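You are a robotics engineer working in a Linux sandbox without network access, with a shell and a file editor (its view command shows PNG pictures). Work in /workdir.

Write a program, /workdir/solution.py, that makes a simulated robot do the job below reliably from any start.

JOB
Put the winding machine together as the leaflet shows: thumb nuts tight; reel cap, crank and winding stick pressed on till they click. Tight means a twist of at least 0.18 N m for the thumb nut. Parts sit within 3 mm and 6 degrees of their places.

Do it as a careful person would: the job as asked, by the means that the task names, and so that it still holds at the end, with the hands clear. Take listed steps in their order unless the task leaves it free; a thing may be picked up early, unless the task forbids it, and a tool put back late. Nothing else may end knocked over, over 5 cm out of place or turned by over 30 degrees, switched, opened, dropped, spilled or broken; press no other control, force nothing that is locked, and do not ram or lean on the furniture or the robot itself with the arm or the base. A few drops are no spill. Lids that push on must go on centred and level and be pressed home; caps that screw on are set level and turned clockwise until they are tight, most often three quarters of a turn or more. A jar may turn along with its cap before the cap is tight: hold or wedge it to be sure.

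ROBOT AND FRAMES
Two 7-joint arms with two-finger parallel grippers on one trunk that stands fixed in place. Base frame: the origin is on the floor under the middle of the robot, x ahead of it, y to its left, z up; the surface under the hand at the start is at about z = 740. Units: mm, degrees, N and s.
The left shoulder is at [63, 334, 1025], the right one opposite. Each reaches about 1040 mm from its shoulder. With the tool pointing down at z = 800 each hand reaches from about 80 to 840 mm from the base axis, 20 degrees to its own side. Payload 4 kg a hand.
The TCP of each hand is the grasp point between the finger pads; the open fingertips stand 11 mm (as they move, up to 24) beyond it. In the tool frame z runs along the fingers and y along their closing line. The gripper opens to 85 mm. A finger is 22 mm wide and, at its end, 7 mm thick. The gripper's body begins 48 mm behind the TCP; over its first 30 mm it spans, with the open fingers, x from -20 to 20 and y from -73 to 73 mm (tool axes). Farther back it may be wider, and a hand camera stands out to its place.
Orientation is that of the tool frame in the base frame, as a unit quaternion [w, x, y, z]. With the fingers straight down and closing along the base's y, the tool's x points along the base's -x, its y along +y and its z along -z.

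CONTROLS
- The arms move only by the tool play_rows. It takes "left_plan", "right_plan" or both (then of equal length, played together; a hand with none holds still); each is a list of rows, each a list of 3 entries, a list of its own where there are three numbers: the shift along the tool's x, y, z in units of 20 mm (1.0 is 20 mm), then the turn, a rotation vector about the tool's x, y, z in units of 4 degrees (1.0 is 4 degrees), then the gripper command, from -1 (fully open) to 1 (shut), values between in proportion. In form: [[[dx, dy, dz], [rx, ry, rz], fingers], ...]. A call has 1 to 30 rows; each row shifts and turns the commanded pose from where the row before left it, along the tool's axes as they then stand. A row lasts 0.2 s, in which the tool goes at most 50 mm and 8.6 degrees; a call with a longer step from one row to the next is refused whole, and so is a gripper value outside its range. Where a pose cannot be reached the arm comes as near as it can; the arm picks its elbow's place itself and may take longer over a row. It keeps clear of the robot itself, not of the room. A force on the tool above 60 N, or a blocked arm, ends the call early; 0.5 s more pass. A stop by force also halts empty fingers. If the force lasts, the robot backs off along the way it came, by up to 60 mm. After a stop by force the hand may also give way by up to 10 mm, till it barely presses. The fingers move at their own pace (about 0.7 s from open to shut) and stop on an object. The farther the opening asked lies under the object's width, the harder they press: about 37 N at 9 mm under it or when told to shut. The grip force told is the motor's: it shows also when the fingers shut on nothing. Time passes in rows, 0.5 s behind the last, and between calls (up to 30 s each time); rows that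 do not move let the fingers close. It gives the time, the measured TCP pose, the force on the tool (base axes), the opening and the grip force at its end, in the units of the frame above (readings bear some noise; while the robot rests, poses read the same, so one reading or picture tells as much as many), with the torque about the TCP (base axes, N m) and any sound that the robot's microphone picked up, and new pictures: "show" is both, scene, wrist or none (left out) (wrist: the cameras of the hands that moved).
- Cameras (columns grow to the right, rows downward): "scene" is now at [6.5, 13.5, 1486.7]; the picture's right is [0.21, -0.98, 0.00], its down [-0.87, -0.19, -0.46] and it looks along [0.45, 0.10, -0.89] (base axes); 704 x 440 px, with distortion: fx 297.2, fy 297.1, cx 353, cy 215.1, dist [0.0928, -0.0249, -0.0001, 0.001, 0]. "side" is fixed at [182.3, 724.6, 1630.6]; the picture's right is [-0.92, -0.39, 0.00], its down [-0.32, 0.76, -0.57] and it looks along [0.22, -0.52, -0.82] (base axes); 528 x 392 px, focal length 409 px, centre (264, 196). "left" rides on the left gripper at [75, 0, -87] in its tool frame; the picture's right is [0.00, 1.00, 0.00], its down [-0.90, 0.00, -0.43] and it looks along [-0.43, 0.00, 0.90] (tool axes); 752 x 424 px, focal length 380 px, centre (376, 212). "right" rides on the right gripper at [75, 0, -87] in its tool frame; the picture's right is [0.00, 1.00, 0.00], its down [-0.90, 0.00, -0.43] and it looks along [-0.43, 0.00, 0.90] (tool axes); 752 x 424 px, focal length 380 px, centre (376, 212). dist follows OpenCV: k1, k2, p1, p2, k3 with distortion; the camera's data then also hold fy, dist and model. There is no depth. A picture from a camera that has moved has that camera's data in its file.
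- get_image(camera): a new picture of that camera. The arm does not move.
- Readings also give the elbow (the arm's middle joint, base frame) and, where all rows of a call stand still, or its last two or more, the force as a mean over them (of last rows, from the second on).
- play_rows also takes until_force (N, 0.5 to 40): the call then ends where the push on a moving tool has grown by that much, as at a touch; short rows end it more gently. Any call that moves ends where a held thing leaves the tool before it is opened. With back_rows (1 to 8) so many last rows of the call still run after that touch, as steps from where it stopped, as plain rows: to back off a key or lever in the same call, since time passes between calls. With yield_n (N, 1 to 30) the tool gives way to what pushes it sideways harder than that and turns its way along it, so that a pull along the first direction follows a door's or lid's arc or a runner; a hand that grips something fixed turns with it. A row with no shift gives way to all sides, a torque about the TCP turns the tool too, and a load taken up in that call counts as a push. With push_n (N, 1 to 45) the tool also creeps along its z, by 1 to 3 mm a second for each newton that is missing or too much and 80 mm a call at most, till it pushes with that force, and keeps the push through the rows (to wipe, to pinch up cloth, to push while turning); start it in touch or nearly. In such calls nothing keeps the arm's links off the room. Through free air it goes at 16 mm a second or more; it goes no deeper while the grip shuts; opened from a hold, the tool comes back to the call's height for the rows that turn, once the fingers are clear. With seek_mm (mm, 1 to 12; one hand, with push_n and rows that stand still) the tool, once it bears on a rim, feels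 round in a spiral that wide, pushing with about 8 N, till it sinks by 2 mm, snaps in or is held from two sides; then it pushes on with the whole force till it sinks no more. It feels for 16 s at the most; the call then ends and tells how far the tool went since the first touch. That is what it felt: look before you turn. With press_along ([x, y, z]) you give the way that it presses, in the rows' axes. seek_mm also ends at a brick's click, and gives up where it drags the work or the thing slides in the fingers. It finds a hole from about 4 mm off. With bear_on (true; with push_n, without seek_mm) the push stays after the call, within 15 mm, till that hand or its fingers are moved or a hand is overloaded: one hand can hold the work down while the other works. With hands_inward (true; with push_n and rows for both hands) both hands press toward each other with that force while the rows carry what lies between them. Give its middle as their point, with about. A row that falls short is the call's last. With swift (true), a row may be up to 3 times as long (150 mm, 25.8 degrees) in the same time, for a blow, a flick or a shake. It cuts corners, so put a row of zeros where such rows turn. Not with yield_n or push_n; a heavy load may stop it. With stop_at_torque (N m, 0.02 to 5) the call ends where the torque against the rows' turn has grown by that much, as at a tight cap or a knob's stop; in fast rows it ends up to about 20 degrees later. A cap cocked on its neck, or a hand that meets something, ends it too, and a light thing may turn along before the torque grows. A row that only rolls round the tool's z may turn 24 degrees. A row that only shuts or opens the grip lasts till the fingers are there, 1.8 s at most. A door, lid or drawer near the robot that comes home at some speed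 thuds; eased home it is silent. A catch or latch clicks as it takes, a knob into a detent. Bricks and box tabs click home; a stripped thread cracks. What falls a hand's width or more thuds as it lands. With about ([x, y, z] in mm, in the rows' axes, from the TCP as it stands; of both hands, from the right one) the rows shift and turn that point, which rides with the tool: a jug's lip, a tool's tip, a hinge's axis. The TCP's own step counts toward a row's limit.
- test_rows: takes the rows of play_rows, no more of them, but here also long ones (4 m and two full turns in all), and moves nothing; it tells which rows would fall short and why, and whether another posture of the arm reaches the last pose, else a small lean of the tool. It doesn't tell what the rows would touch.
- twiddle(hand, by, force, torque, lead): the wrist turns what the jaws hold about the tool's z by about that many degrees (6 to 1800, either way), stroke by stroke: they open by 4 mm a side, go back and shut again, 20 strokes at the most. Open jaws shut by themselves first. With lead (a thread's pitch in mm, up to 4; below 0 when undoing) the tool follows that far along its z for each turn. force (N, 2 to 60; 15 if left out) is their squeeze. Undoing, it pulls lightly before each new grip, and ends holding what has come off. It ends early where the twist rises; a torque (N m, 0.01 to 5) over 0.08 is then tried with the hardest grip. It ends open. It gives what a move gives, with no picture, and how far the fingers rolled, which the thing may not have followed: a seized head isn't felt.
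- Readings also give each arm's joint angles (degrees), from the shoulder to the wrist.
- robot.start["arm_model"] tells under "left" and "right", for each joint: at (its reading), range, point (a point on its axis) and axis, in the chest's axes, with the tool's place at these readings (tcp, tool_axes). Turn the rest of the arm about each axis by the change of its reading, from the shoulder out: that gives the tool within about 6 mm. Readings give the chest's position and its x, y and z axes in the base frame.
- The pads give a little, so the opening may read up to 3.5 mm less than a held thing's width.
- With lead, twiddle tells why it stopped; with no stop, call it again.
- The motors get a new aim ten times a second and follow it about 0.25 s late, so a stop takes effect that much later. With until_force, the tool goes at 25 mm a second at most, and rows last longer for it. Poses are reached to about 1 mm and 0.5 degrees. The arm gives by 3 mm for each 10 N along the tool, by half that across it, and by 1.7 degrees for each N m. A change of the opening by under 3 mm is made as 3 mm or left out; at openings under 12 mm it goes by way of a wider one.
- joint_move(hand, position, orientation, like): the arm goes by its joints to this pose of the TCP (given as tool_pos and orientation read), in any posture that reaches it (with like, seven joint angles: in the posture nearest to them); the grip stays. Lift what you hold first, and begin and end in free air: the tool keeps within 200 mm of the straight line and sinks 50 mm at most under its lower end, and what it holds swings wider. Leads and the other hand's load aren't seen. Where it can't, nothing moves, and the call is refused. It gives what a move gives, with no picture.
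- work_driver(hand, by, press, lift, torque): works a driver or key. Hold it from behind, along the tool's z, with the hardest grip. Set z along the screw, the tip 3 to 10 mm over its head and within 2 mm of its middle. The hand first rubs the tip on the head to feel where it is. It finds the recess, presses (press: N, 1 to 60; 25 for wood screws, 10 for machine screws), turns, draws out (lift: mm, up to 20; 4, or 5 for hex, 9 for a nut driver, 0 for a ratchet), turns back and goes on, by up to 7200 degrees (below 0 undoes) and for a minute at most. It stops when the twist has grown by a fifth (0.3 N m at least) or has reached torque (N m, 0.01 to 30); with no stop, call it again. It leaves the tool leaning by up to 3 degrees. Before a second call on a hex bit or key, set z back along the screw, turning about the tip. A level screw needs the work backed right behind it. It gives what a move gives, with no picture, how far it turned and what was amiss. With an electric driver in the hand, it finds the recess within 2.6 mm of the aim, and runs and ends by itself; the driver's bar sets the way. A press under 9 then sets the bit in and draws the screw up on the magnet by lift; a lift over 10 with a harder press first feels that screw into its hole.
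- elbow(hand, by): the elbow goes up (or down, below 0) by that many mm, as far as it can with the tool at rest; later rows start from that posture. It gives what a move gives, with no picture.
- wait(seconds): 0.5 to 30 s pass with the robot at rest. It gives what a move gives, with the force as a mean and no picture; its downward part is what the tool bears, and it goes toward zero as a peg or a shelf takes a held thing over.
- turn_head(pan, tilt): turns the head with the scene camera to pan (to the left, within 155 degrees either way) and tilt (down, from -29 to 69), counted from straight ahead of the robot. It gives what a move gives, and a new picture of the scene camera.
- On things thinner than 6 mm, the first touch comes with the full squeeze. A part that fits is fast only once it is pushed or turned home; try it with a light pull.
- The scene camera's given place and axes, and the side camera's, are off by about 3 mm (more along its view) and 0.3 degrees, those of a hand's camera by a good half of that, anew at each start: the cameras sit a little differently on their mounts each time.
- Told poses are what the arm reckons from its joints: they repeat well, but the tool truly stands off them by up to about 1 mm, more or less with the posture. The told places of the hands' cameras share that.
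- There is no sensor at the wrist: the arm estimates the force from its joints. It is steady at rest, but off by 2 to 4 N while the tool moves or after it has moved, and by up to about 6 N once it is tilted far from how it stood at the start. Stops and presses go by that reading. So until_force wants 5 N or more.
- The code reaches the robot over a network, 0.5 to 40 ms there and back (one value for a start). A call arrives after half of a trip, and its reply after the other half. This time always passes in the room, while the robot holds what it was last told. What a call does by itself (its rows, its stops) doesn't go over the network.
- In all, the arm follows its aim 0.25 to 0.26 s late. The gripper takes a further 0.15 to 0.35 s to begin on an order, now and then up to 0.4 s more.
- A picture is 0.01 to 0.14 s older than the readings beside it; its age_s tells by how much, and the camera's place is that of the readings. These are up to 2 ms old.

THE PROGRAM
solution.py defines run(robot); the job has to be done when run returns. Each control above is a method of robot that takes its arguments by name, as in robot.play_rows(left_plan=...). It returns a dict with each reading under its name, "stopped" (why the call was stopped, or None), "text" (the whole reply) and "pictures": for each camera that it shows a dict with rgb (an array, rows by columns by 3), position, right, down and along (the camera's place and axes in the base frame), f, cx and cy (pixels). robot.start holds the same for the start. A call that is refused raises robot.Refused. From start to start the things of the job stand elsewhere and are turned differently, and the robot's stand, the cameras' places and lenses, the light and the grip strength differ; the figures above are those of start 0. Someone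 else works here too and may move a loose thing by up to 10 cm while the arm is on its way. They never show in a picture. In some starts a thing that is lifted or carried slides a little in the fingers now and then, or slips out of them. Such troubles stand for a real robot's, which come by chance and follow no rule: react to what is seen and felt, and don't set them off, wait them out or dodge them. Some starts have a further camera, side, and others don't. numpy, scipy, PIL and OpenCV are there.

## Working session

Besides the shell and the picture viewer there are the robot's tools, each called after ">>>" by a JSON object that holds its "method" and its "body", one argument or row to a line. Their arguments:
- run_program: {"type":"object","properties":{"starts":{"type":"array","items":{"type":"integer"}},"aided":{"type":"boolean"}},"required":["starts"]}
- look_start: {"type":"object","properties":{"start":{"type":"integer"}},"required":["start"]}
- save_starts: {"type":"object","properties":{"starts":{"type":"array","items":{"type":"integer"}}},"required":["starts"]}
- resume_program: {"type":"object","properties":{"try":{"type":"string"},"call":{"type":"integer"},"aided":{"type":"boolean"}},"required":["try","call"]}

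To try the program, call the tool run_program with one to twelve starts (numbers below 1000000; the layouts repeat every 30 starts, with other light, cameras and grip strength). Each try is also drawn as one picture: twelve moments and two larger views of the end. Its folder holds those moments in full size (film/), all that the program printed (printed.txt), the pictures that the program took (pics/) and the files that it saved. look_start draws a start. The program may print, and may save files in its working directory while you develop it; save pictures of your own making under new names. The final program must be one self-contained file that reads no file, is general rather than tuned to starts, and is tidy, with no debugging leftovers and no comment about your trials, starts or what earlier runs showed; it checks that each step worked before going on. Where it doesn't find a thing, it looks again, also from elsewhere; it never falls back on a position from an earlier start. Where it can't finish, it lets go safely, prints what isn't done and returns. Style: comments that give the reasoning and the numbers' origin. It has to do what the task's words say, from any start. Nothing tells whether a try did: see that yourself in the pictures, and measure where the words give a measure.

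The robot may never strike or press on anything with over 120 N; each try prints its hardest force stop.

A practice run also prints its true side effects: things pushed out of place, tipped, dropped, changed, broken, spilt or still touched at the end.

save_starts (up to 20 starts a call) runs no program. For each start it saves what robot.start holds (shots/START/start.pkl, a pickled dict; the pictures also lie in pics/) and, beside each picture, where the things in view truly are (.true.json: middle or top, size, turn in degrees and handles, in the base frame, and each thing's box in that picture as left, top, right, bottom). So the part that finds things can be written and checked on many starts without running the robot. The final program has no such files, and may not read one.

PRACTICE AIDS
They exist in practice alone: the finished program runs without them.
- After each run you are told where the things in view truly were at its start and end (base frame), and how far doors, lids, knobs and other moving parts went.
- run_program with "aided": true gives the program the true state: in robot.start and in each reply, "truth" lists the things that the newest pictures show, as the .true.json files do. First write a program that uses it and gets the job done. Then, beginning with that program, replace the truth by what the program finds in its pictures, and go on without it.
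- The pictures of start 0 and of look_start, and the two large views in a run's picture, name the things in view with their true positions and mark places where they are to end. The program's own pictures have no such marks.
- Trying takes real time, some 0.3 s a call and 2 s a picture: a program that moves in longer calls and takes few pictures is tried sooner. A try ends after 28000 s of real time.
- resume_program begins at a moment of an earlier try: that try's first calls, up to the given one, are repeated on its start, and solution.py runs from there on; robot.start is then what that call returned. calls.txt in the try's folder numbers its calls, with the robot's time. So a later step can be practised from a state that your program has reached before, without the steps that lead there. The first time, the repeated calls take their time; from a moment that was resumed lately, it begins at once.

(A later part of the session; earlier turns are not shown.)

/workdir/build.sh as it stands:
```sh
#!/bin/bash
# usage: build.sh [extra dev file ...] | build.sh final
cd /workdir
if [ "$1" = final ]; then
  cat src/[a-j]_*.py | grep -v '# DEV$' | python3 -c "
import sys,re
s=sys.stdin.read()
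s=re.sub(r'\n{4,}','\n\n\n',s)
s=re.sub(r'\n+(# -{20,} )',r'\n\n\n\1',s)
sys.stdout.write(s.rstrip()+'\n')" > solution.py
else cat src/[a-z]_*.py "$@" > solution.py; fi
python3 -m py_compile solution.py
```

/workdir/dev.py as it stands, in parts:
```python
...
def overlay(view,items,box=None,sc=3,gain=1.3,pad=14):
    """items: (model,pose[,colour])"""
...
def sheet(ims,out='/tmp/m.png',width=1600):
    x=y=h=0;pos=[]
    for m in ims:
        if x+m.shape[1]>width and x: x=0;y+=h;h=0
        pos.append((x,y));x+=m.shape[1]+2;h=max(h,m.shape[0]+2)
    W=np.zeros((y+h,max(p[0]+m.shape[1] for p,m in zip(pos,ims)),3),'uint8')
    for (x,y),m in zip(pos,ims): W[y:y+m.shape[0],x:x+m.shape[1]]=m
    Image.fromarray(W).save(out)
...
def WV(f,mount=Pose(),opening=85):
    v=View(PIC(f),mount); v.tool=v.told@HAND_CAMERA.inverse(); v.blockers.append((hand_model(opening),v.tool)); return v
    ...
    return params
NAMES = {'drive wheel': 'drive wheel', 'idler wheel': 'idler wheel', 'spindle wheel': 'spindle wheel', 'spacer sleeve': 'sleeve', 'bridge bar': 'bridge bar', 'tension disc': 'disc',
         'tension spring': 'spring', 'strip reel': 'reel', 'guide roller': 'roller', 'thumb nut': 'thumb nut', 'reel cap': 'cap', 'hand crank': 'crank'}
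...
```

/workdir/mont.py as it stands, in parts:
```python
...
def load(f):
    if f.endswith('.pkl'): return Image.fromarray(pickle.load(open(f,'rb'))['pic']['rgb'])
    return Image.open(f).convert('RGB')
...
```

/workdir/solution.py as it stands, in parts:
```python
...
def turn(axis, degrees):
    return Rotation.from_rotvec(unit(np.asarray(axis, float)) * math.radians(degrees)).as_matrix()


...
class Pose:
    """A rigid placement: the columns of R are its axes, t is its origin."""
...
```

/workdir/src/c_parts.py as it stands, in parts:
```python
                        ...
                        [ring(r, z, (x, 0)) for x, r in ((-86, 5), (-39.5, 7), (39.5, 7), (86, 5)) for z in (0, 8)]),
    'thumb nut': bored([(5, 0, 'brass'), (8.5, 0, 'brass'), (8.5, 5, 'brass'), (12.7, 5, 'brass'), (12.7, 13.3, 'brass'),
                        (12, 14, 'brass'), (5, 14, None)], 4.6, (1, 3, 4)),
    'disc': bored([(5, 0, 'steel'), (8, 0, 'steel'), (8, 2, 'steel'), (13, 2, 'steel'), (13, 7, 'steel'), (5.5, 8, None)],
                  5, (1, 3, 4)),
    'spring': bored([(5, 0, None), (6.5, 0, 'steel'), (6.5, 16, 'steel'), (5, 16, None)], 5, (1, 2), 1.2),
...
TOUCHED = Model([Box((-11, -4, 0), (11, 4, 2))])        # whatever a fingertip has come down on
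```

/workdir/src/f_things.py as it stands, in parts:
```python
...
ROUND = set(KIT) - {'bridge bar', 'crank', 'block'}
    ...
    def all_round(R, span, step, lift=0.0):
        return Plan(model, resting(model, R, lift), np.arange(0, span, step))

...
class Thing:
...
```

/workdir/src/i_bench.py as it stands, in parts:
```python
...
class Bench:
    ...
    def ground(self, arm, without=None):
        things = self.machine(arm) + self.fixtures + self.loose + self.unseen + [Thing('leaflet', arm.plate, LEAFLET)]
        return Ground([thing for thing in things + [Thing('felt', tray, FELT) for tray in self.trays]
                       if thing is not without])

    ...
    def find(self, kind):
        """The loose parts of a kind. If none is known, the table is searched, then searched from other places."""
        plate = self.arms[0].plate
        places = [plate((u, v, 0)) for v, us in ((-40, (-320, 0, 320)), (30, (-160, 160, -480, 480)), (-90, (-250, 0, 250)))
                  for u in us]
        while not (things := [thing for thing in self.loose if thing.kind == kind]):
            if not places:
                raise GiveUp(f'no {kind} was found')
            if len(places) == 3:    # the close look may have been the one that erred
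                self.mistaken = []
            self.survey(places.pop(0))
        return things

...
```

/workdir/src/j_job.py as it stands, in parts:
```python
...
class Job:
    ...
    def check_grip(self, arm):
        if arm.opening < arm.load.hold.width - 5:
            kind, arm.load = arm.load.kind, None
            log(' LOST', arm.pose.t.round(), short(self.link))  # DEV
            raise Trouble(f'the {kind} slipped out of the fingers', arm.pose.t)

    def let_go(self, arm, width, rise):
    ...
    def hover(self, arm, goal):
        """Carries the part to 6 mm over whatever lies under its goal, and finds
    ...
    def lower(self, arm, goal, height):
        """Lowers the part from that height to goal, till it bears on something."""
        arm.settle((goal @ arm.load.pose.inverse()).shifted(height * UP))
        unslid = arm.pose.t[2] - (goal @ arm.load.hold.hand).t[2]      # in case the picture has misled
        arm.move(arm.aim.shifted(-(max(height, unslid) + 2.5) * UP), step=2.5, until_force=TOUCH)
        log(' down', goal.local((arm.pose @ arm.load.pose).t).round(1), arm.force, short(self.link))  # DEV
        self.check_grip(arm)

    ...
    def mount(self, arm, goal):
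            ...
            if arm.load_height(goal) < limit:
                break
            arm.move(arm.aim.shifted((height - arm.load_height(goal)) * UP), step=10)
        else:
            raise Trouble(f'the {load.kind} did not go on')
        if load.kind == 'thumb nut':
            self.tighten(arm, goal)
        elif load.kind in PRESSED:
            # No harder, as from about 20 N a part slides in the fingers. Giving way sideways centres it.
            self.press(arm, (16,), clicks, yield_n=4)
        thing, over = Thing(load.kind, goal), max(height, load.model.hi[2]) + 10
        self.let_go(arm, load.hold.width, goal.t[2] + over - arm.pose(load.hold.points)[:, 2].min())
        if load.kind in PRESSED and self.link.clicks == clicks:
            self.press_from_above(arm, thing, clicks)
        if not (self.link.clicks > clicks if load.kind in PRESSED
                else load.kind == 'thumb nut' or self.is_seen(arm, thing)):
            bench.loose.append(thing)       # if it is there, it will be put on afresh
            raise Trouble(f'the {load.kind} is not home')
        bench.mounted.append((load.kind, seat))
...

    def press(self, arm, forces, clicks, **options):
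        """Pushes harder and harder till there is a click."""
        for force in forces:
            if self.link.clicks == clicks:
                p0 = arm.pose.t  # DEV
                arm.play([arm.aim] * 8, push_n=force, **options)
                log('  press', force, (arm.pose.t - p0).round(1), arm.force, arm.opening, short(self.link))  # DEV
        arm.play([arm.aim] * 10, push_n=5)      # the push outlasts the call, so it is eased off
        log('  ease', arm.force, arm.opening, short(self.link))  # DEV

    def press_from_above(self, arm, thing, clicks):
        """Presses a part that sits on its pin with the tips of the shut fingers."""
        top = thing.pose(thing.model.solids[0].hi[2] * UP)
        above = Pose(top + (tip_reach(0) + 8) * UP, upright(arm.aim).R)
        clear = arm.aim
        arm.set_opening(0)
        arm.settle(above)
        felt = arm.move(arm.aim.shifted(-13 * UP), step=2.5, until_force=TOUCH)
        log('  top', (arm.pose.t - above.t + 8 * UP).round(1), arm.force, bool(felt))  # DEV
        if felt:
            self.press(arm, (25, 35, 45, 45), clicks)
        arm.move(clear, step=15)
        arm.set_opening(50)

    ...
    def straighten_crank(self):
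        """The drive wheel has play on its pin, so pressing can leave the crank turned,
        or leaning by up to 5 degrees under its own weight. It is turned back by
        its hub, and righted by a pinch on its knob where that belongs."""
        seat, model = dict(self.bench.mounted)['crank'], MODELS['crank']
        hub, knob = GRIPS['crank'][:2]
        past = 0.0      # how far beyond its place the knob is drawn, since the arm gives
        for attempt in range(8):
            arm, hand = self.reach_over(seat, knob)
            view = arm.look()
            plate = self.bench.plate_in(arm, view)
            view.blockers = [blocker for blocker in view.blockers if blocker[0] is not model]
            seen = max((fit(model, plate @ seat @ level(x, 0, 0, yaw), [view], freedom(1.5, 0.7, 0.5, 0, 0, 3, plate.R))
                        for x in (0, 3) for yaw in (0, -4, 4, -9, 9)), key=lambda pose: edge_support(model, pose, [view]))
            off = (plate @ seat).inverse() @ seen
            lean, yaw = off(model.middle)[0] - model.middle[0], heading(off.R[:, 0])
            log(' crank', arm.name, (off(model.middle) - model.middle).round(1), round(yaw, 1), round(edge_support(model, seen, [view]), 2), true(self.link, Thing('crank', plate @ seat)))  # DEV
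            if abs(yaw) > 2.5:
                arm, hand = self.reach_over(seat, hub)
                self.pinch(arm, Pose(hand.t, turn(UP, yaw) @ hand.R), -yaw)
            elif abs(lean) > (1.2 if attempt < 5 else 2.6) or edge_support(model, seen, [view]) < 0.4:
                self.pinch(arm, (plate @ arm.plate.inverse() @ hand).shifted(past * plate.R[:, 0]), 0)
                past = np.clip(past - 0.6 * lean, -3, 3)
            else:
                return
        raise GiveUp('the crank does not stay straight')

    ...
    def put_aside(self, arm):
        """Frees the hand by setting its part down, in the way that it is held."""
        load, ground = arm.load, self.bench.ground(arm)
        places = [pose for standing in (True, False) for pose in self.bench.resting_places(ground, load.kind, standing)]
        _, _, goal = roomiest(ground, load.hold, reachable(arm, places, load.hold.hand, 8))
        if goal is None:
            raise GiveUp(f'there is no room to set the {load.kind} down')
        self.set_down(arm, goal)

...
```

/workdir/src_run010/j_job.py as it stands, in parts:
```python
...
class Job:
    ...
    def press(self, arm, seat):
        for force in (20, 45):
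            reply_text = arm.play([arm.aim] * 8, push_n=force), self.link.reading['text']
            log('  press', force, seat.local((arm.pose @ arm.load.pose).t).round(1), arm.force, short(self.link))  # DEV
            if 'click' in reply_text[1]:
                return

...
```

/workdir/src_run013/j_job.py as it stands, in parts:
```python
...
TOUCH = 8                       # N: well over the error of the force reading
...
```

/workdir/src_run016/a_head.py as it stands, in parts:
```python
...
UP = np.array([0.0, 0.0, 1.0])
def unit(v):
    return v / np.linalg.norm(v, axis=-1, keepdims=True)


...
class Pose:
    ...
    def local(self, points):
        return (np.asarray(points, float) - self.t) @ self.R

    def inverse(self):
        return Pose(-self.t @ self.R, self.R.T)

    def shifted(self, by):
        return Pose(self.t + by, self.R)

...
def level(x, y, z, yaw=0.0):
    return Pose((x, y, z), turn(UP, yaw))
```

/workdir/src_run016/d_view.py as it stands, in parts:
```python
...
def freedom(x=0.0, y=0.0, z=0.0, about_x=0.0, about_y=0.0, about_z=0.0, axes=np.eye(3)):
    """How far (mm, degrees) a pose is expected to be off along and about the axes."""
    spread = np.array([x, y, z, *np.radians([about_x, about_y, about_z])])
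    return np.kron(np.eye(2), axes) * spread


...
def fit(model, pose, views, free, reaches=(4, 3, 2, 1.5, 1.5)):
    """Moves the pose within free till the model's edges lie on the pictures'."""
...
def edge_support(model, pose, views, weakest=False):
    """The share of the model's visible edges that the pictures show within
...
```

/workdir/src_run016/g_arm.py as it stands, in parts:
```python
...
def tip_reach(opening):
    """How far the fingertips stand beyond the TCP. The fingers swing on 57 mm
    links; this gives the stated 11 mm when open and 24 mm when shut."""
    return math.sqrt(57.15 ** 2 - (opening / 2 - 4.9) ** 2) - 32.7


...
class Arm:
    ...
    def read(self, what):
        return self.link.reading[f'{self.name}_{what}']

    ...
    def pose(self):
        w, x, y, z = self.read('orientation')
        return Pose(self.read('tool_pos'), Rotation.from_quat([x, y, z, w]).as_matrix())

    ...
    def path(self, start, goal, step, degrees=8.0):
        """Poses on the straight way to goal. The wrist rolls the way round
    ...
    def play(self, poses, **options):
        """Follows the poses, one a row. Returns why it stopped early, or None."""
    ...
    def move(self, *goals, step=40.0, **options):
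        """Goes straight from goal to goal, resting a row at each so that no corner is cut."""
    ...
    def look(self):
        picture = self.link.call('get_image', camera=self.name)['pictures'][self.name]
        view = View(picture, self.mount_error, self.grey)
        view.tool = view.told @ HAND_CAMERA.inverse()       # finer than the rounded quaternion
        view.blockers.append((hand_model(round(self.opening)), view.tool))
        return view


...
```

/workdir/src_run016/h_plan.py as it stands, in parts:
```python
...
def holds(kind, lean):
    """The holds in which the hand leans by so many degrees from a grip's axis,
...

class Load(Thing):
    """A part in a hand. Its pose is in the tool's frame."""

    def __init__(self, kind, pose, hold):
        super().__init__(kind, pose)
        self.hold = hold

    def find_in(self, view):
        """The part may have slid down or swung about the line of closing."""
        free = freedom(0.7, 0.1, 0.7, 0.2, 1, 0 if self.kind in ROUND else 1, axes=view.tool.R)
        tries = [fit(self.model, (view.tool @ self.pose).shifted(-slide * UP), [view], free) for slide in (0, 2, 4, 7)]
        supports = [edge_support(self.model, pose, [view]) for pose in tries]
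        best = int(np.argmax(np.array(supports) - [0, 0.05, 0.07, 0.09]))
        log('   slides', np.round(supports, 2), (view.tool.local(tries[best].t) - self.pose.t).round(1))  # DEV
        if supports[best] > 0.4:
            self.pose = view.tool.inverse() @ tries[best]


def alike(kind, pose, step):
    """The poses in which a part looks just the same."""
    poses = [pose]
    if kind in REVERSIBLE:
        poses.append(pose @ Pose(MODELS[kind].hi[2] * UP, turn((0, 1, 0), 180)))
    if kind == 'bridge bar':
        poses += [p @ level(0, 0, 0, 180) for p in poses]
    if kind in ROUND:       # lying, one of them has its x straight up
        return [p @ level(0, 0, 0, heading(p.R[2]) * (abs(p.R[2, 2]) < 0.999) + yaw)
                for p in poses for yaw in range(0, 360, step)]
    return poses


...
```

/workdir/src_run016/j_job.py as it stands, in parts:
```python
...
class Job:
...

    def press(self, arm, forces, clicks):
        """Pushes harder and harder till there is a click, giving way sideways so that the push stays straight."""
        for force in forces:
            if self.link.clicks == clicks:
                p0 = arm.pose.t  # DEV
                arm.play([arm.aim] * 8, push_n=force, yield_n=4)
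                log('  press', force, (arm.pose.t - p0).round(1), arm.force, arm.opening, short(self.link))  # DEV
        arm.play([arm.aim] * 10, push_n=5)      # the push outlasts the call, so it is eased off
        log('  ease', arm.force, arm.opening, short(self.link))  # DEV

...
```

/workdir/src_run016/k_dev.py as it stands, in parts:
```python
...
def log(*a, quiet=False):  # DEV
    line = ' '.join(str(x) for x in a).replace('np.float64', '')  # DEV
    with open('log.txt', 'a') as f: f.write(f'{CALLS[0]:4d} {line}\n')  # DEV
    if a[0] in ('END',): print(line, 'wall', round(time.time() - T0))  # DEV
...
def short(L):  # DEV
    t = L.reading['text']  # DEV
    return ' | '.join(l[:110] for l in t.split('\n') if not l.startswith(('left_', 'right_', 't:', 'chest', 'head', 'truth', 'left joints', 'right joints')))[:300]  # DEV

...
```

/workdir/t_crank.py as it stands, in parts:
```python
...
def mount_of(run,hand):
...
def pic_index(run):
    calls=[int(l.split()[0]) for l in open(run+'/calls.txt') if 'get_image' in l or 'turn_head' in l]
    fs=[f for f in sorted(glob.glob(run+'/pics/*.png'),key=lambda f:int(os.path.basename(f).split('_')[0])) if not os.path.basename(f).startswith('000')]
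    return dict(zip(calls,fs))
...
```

```bash
cd /workdir && ls runs/017_start153/pics | grep -E "^2(7|8|9)" | grep png | tr '\n' ' '; sed -n '/> crank/,$p' runs/017_start153/log.txt | grep -E "> crank|hover|down" | cut -c1-120 | head -12; python3 - <<'EOF'
from dev import *
r='runs/017_start153/pics/'
ims=[]
for n in ('275','278','298'):
    f=glob.glob(r+n+'_right.png')
    if f:
        v=WV(f[0]); print(n,v.tool.t.round(1),v.tool.R[:,2].round(2),v.tool.R[:,0].round(2)); ims.append(np.ascontiguousarray(v.rgb[::-1,::-1]))
sheet(ims,width=1510)
EOF
```

```text
289_right.png 292_right.png  247 > crank right prepare worth 15.2 tilt 87 hand [ 0.5 23.4  6.8] 90 t 451.8
 266    hover 14.1 TRUE  crank [ 0.6 -2.4 -0.7] tilt=91 yaw=60.0
 270  down [-0.9  1.7 -0.5] [-2.6 -2.2  4.6] 
 273 > crank right prepare worth 10.7 tilt 90 hand [36.  21.7 37. ] 55 t 497.5
 293 > crank right prepare worth 15.4 tilt 89 hand [ 0.5 23.4  6.8] 90 t 524.8
 307    hover 14.1 TRUE  crank [-0.1 -1.6 -0.9] tilt=91 yaw=60.0
 311  down [-0.5  1.5  0.2] [-0.9 -0.7  0.2] stopped in row 6 (right hand): the force on the tool changed by as much as 
 313 > crank right prepare worth 10.3 tilt 90 hand [36.  21.8 33.4] 55 t 576.0
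 331    hover 14.7 TRUE  crank [-0.1 -0.8  0.5] tilt=1 yaw=-177.0
 335  down [0.3 0.4 2.6] [ 1.5  0.5 -0.1] stopped in row 5 (right hand): the force on the tool changed by as much as was
 337 > crank right direct worth 13.7 tilt 1 hand [ 0.   0.  25.8] 0 t 621.8
 351    hover 19.8 TRUE  crank [ 0.8 -0.7  0.3] tilt=2 yaw=-87.0Traceback (most recent call last):
  File "<stdin>", line 8, in <module>
  File "/workdir/dev.py", line 23, in sheet
    W=np.zeros((y+h,max(p[0]+m.shape[1] for p,m in zip(pos,ims)),3),'uint8')
                    ~~~^^^^^^^^^^^^^^^^^^^^^^^^^^^^^^^^^^^^^^^^^
ValueError: max() iterable argument is empty
```

View /tmp/m.png

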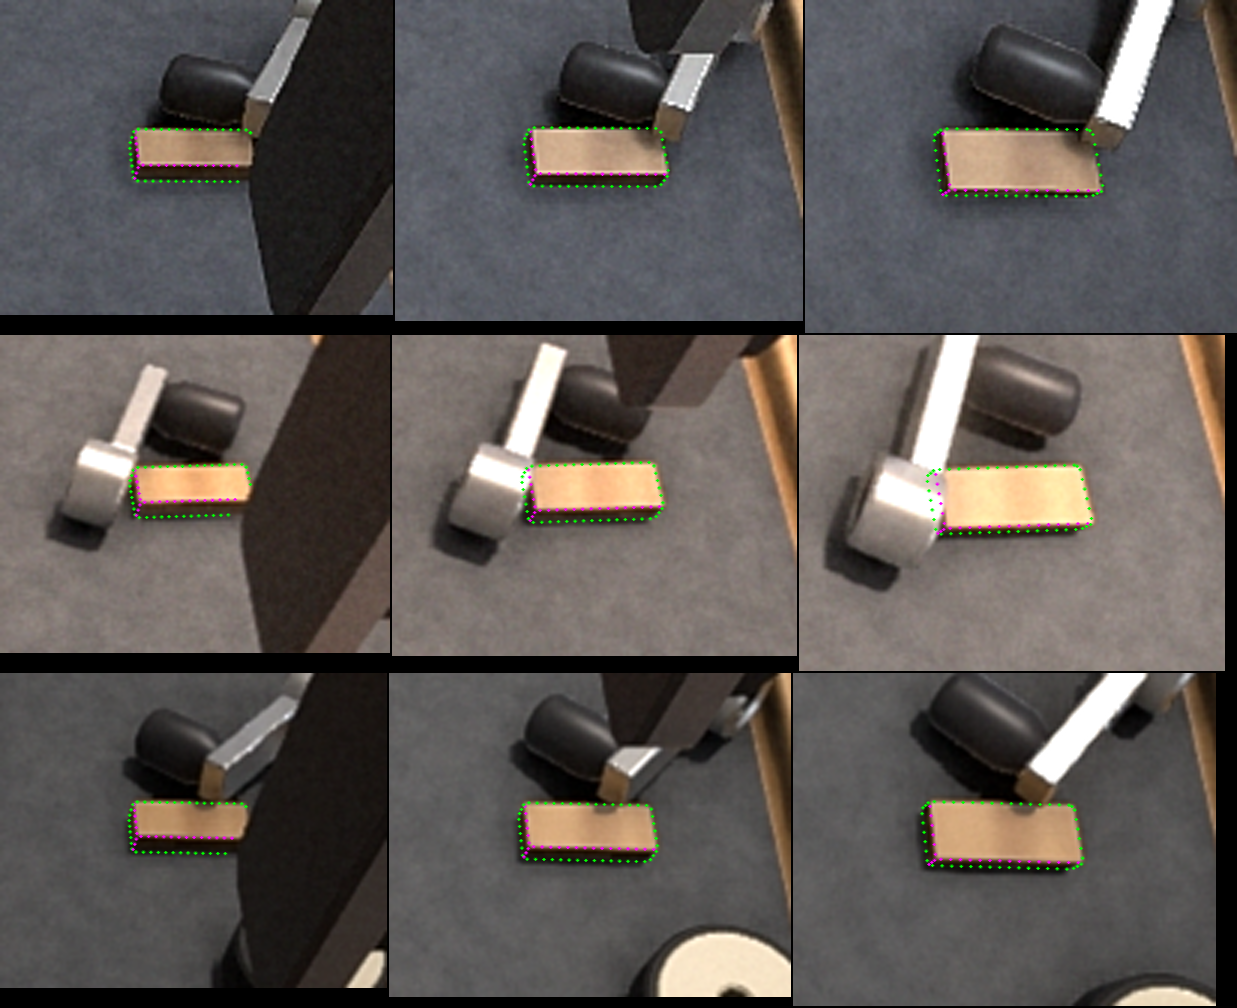

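```bash
cd /workdir && python3 - <<'EOF'
def sub(f, a, b):
    s=open(f).read(); assert s.count(a)==1,(f,a,s.count(a)); open(f,'w').write(s.replace(a,b))
H='src/h_plan.py'; J='src/j_job.py'
s=open(H).read(); a=s.index('class Load(Thing):'); b=s.index('def alike(')
s=s[:a]+'''class Load(Thing):
    """A part in a hand. Its pose is in the tool's frame."""

    def __init__(self, kind, pose, hold):
        super().__init__(kind, pose)
        self.hold, self.gripped = hold, pose

    def find_in(self, view):
        """The part may have swung about the line of closing, or slid down as far
        as the pads still hold it. A longer slide has to match clearly better."""
        free = freedom(0.7, 0.1, 0.7, 0.2, 1, 0 if self.kind in ROUND else 1, axes=view.tool.R)
        on_pads = tip_reach(self.hold.width) - self.gripped(self.model.skin)[:, 2].min()
        slides = np.array([0, 2, 4, 7, *np.arange(10, on_pads - 1, 3)])
        tries = [fit(self.model, (view.tool @ self.gripped).shifted(-slide * UP), [view], free) for slide in slides]
        supports = np.array([edge_support(self.model, pose, [view]) for pose in tries])
        best = int(np.argmax(supports - 0.035 * np.sqrt(slides)))
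        log('   slides', np.round(supports, 2), (view.tool.local(tries[best].t) - self.gripped.t).round(1))  # DEV
        if supports[best] > 0.4:
            self.pose = view.tool.inverse() @ tries[best]


'''+s[b:]
open(H,'w').write(s)
sub(J,'''        load = arm.load
        self.lower(arm, goal, self.hover(arm, goal)[0])
        thing = Thing(load.kind, goal)
''','''        load, thing = arm.load, Thing(arm.load.kind, goal)
        self.bench.unseen.append(Thing('unseen', level(*thing.middle), TOUCHED))    # if this fails, then elsewhere
        self.lower(arm, goal, self.hover(arm, goal)[0])
''') if 0 else None
sub(J,'''        load = arm.load
        self.lower(arm, goal, self.hover(arm, goal)[0])
        thing = Thing(load.kind, goal)
''','''        load, thing = arm.load, Thing(arm.load.kind, goal)
        try:
            self.lower(arm, goal, self.hover(arm, goal)[0])
        except Trouble:     # something may have been put there
            self.bench.unseen.append(Thing('unseen', level(*thing.middle), TOUCHED))
            raise
''')
sub(J,'''        load, ground = arm.load, self.bench.ground(arm)
        places =''','''        load, ground = arm.load, self.bench.ground(arm)
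        load.find_in(arm.look())
        places =''')
s=open(J).read(); a=s.index('    def press(self'); b=s.index('    def press_from_above')
s=s[:a]+'''    def press(self, arm, forces, clicks, **options):
        """Pushes harder and harder till there is a click. The push outlasts the call, so it
        is then eased off. Under load the hand strays outward, and the rows take that back."""
        outward, before = unit((arm.aim.t - arm.shoulder) * [1, 1, 0]), 0
        for force in (*forces, 5):
            if self.link.clicks == clicks or force < before:
                p0 = arm.pose.t  # DEV
                back = -STRAY * (force - before) * outward
                arm.play([arm.aim.shifted(min(1, row / 4) * back) for row in range(1, 10)], push_n=force, **options)
                before = force
                log('  press', force, (arm.pose.t - p0).round(1), arm.force, arm.opening, short(self.link))  # DEV

'''+s[b:]
open(J,'w').write(s)
sub(J,'''LEANS =''','''STRAY = 0.17                    # mm by which the hand strays outward for each N that it presses down
LEANS =''')
sub(J,'''        felt = arm.move(arm.aim.shifted(-13 * UP), step=2.5, until_force=TOUCH)
        log('  top', (arm.pose.t - above.t + 8 * UP).round(1), arm.force, bool(felt))  # DEV
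        if felt:
''','''        arm.move(arm.aim.shifted(-13 * UP), step=2.5, until_force=TOUCH)
        log('  top', (arm.pose.t - above.t + 8 * UP).round(1), arm.force)  # DEV
        if above.t[2] - arm.pose.t[2] < 10.5:       # else the tips have missed it
''')
sub(J,"(1.2 if attempt < 5","(1.5 if attempt < 5")
sub(J,'''            # No harder, as from about 20 N a part slides in the fingers. Giving way sideways centres it.
            self.press(arm, (16,), clicks, yield_n=4)
''','''            self.press(arm, (16,), clicks)      # from about 20 N it would slide in the fingers
''')
sub(J,"def press(self, arm, forces, clicks, **options):","def press(self, arm, forces, clicks):")
sub(J,"push_n=force, **options)","push_n=force)")
EOF
ls runs/017_start167/pics | grep png | tr '\n' ' '; ls runs/017_start153/pics | grep -c png; ls runs/016_start153/pics | grep -c png; grep -c get_image runs/017_start153/calls.txt
```

```text
000_left.png 000_right.png 000_scene.png 000_side.png 006_left.png 008_left.png 011_left.png 014_left.png 016_left.png 018_left.png 020_left.png 023_left.png 027_right.png 029_right.png 032_right.png 035_right.png 037_right.png 039_right.png 041_right.png 044_right.png 047_right.png 050_right.png 062_right.png 070_right.png 073_right.png 076_right.png 090_right.png 134_scene.png 77
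102
73
```

```bash
cd /workdir && cat > t_slide.py <<'EOF'
from t_crank import *
def pic_of(run,call):
    calls=[int(l.split()[0]) for l in open(run+'/calls.txt') if 'get_image' in l]
    fs=sorted(f for f in glob.glob(run+'/pics/*.png') if not os.path.basename(f).startswith('000'))
    return fs[calls.index(call)]
log=lambda *a:print(*a)
import dev; dev.log=log
run='runs/017_start167'; m=mount_of(run,'right'); m=m[0] if isinstance(m,tuple) else m
v=WV(pic_of(run,73),m,12); hold=holds('drive wheel',0)[0][0]
ld=Load('drive wheel',hold.hand.inverse(),hold); ld.find_in(v)
ims=[overlay(v,[(ld.model,v.tool@ld.pose)],sc=2,pad=40)]
run='runs/017_start153'
for c in (275,278):
    v=WV(pic_of(run,c)); print(c,v.tool.t.round(1),v.tool.R[:,2].round(2),v.tool.R[:,0].round(2)); ims.append(np.ascontiguousarray(v.rgb[::-1,::-1]))
sheet(ims,width=1510)
EOF
grep -n "^def \|^if __\|^for " t_crank.py; OMP_NUM_THREADS=1 python3 t_slide.py 2>&1 | tail
```

```text
4:def mount_of(run,hand):
15:def pic_index(run):
19:def looks(run,kind='crank'):
31:if __name__=='__main__':
   slides [0.33 0.33 0.36 0.37 0.38 0.4  0.4  0.51 0.73 0.75 0.75] [-0.5 -0.6 25.6]
275 [ 608.  -117.7  862. ] [ 0. -0. -1.] [-0.85  0.52 -0.  ]
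278 [588.7 -80.7 795. ] [-0.52  0.24 -0.82] [-0.69  0.44  0.57]
```

View /tmp/m.png

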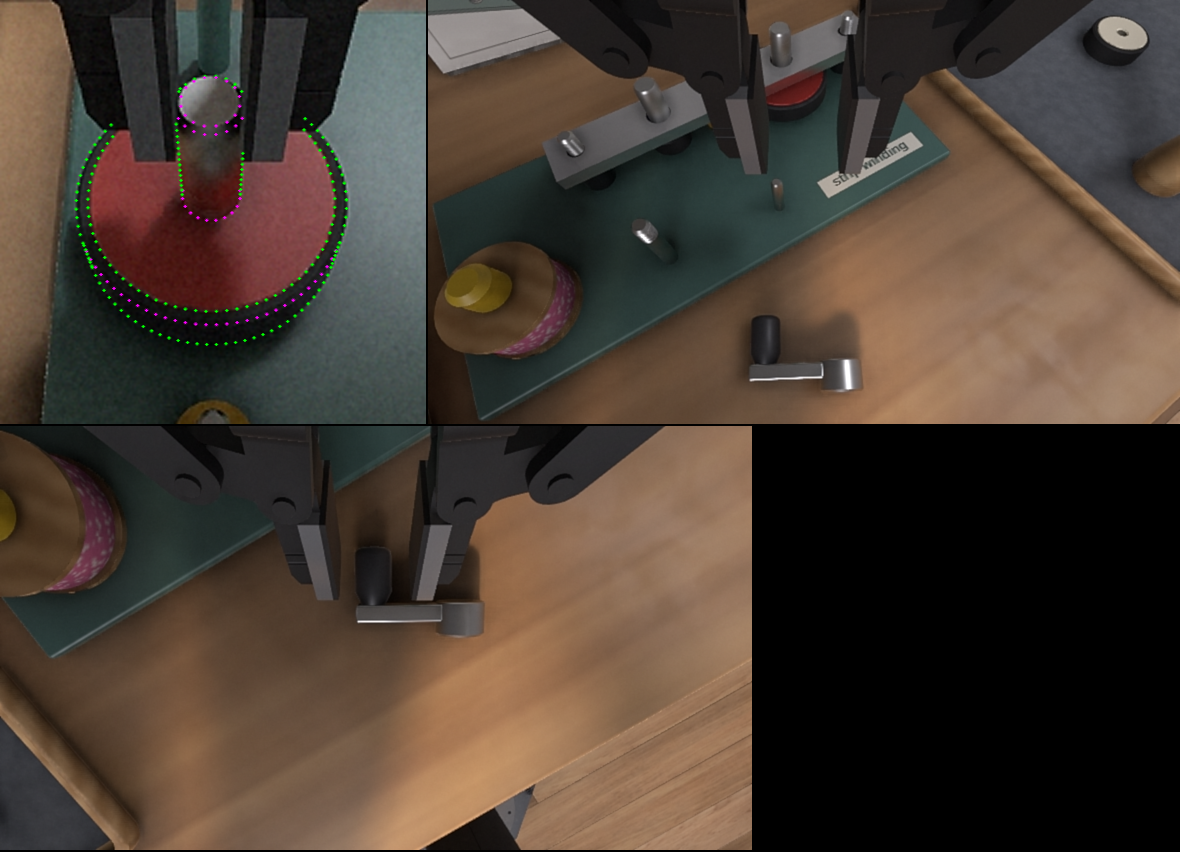

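```bash
cd /workdir; for d in runs/017_* runs/016_start14[34]; do echo $d $(stat -c %y $d/film.png | cut -c12-19) $(stat -c %y $d/log.txt | cut -c12-19) $(stat -c %y $d/pics/000_scene.png | cut -c12-19); done; ./build.sh final; wc -l solution.py; awk 'length>120' solution.py | wc -l; python3 -m pyflakes solution.py 2>&1 | head; python3 - <<'EOF'
import ast,re,collections
s=open('/workdir/solution.py').read(); t=ast.parse(s)
names=[n.name for n in ast.walk(t) if isinstance(n,(ast.FunctionDef,ast.ClassDef))]+[x.id for n in t.body if isinstance(n,ast.Assign) for tt in n.targets for x in ast.walk(tt) if isinstance(x,ast.Name)]
print([n for n in names if len(re.findall(r'\b'+n+r'\b',s))<2])
for f in ast.walk(t):
    if isinstance(f,ast.FunctionDef):
        st={x.id for x in ast.walk(f) if isinstance(x,ast.Name) and isinstance(x.ctx,ast.Store)}|{a.arg for a in f.args.args}
        ld={x.id for x in ast.walk(f) if isinstance(x,ast.Name) and isinstance(x.ctx,ast.Load)}
        if st-ld-{'_','self'}: print(f.name,st-ld-{'_','self'})
at={x.attr for x in ast.walk(t) if isinstance(x,ast.Attribute) and isinstance(x.ctx,ast.Store)}-{x.attr for x in ast.walk(t) if isinstance(x,ast.Attribute) and isinstance(x.ctx,ast.Load)}
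print(at)
EOF
awk 'length>120 {print FILENAME": "FNR": "length}' solution.py
```

```text
runs/017_start143 00:00:00 06:52:33 00:00:00
runs/017_start145 00:00:00 06:48:52 00:00:00
runs/017_start146 00:00:00 07:00:06 00:00:00
runs/017_start147 00:00:00 06:49:07 00:00:00
runs/017_start148 00:00:00 06:53:38 00:00:00
runs/017_start150 00:00:00 06:51:10 00:00:00
runs/017_start153 00:00:00 06:53:16 00:00:00
runs/017_start167 00:00:00 06:37:18 00:00:00
runs/017_start169 00:00:00 06:52:06 00:00:00
runs/017_start192 00:00:00 06:52:42 00:00:00
runs/016_start143 00:00:00 05:07:38 00:00:00
runs/016_start144 00:00:00 05:03:33 00:00:00
1784 solution.py
8
python3.13: No module named pyflakes
['__matmul__', '__call__']
set()
solution.py: 289: 121
solution.py: 291: 122
solution.py: 708: 122
solution.py: 1357: 121
solution.py: 1398: 124
solution.py: 1517: 125
solution.py: 1673: 124
solution.py: 1698: 122
```

```bash
cd /workdir && python3 - <<'EOF'
def sub(f, a, b):
    s=open(f).read(); assert s.count(a)==1,(f,a,s.count(a)); open(f,'w').write(s.replace(a,b))
sub('src/c_parts.py','''(12.7, 5, 'brass'), (12.7, 13.3, 'brass'),
                        (12, 14''','''(12.7, 5, 'brass'),
                        (12.7, 13.3, 'brass'), (12, 14''')
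sub('src/c_parts.py','''(13, 7, 'steel'), (5.5, 8, None)],
                  5,''','''(13, 7, 'steel'),
                   (5.5, 8, None)], 5,''')
EOF
for n in 708 1357 1398 1517 1673 1698; do sed -n "$n,$((n+1))p" solution.py; echo; done
```

```text
        return [all_round(R, 360, 10) for R in [np.eye(3)] + [turn((0, 1, 0), 4) @ turn((1, 0, 0), a) for a in (90, -90)]]
    # A turned part rests on a side of its profile's hull that lies under its middle.

                self.fixtures += [Thing('trestle', thing.pose @ level(x, 0, -TRESTLE.hi[2]), TRESTLE) for x in (-40, 40)]


        places = [plate((u, v, 0)) for v, us in ((-40, (-320, 0, 320)), (30, (-160, 160, -480, 480)), (-90, (-250, 0, 250)))
                  for u in us]

            bench.unseen += [Thing('unseen', arm.pose @ Pose((0, side * (arm.asked / 2 + 4), tip_reach(arm.asked))), TOUCHED)
                             for side in (-1, 1)]

        """Opens the handier arm's fingers 30 mm over a grip of a mounted part. Gives the arm and its pose for that grip."""
        frame, width, low, _ = grip

                        for x in (0, 3) for yaw in (0, -4, 4, -9, 9)), key=lambda pose: edge_support(model, pose, [view]))
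            off = (plate @ seat).inverse() @ seen
```

```bash
cd /workdir && python3 - <<'EOF'
def sub(f, a, b):
    s=open(f).read(); assert s.count(a)==1,(f,a,s.count(a)); open(f,'w').write(s.replace(a,b))
sub('src/f_things.py','''        return [all_round(R, 360, 10) for R in [np.eye(3)] + [turn((0, 1, 0), 4) @ turn((1, 0, 0), a) for a in (90, -90)]]
''','''        lying = [turn((0, 1, 0), 4) @ turn((1, 0, 0), side) for side in (90, -90)]
        return [all_round(R, 360, 10) for R in [np.eye(3)] + lying]
''')
sub('src/i_bench.py','''TRESTLE) for x in (-40, 40)]''','''TRESTLE)
                                  for x in (-40, 40)]''')
sub('src/i_bench.py','''        plate = self.arms[0].plate
        places = [plate((u, v, 0)) for v, us in ((-40, (-320, 0, 320)), (30, (-160, 160, -480, 480)), (-90, (-250, 0, 250)))
                  for u in us]
''','''        rows = ((-40, (-320, 0, 320)), (30, (-160, 160, -480, 480)), (-90, (-250, 0, 250)))     # in the plate's frame
        places = [self.arms[0].plate((u, v, 0)) for v, us in rows for u in us]
''')
J='src/j_job.py'
sub(J,'''            bench.unseen += [Thing('unseen', arm.pose @ Pose((0, side * (arm.asked / 2 + 4), tip_reach(arm.asked))), TOUCHED)
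                             for side in (-1, 1)]
''','''            tips = [Pose((0, side * (arm.asked / 2 + 4), tip_reach(arm.asked))) for side in (-1, 1)]
            bench.unseen += [Thing('unseen', arm.pose @ tip, TOUCHED) for tip in tips]
''')
sub(J,'''"""Opens the handier arm's fingers 30 mm over a grip of a mounted part. Gives the arm and its pose for that grip."""''','''"""Opens the handier arm's fingers 30 mm over a grip of a mounted part. Gives the arm and its pose there."""''')
sub(J,'''            seen = max((fit(model, plate @ seat @ level(x, 0, 0, yaw), [view], freedom(1.5, 0.7, 0.5, 0, 0, 3, plate.R))
                        for x in (0, 3) for yaw in (0, -4, 4, -9, 9)), key=lambda pose: edge_support(model, pose, [view]))
''','''            tries = [fit(model, plate @ seat @ level(x, 0, 0, yaw), [view], freedom(1.5, 0.7, 0.5, 0, 0, 3, plate.R))
                     for x in (0, 3) for yaw in (0, -4, 4, -9, 9)]
            seen = max(tries, key=lambda pose: edge_support(model, pose, [view]))
''')
sub(J,'Gives the arm and its pose there."""','Gives the arm and the grip\'s pose."""')
EOF
./build.sh final; awk 'length>120 {print FILENAME": "FNR": "length}' solution.py; ./build.sh; rm -rf runs/01[01]_*/film runs/017_*/film; sed -n '/def mount/,/def is_seen/p;/def tighten/,/def reach_over/p' src/j_job.py | grep -v "# DEV" | sed -n '24,200p'
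```

```text
        else:
            raise Trouble(f'the {load.kind} did not go on')
        if load.kind == 'thumb nut':
            self.tighten(arm, goal)
        elif load.kind in PRESSED:
            self.press(arm, (16,), clicks)      # from about 20 N it would slide in the fingers
        thing, over = Thing(load.kind, goal), max(height, load.model.hi[2]) + 10
        self.let_go(arm, load.hold.width, goal.t[2] + over - arm.pose(load.hold.points)[:, 2].min())
        if load.kind in PRESSED and self.link.clicks == clicks:
            self.press_from_above(arm, thing, clicks)
        if not (self.link.clicks > clicks if load.kind in PRESSED
                else load.kind == 'thumb nut' or self.is_seen(arm, thing)):
            bench.loose.append(thing)       # if it is there, it will be put on afresh
            raise Trouble(f'the {load.kind} is not home')
        bench.mounted.append((load.kind, seat))

    def is_seen(self, arm, thing):
    def tighten(self, arm, seat):
        """Screws the held nut down till the wrist feels it tight, then gives it a firm last turn."""
        start, width, left, tight = arm.pose, arm.load.hold.width, THREAD, False
        for _ in range(9):
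            degrees, twist = (30, FIRM) if tight else (700, TIGHT)
            reply = self.link.call('twiddle', hand=arm.name, by=degrees, force=15, torque=twist, lead=PITCH)
            left -= reply['fingers rolled'] / 360 * PITCH
            empty = arm.opening < width     # on a nut, it ends with the fingers wider than that
            # The fingers creep along the nut by up to 3 mm a call: their tips go back to 3.5 mm over its foot.
            arm.aim = arm.pose
            arm.set_opening(width + GAPE)
            arm.settle(Pose((*start.t[:2], seat.t[2] + max(left, 0) + 3.5 + tip_reach(width)), start.R))
            if empty:
                arm.set_opening(0)
                if arm.opening < width - 5:
                    self.let_go(arm, width, 30)
                    raise Trouble('the thumb nut has left its stud', seat.t)
            elif tight:
                return
            # A twist that comes before most of the thread is used up is not the seat's.
            tight = not empty and 'torque asked' in str(reply['stopped']) and left < 2.5
        raise GiveUp('a thumb nut did not get tight')

    def press(self, arm, forces, clicks):
        """Pushes harder and harder till there is a click. The push outlasts the call, so it
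        is then eased off. Under load the hand strays outward, and the rows take that back."""
        outward, before = unit((arm.aim.t - arm.shoulder) * [1, 1, 0]), 0
        for force in (*forces, 5):
            if self.link.clicks == clicks or force < before:
                back = -STRAY * (force - before) * outward
                arm.play([arm.aim.shifted(min(1, row / 4) * back) for row in range(1, 10)], push_n=force)
                before = force

    def press_from_above(self, arm, thing, clicks):
        """Presses a part that sits on its pin with the tips of the shut fingers."""
        top = thing.pose(thing.model.solids[0].hi[2] * UP)
        above = Pose(top + (tip_reach(0) + 8) * UP, upright(arm.aim).R)
        clear = arm.aim
        arm.set_opening(0)
        arm.settle(above)
        arm.move(arm.aim.shifted(-13 * UP), step=2.5, until_force=TOUCH)
        if above.t[2] - arm.pose.t[2] < 10.5:       # else the tips have missed it
            self.press(arm, (25, 35, 45, 45), clicks)
        arm.move(clear, step=15)
        arm.set_opening(50)

    def reach_over(self, seat, grip):
```

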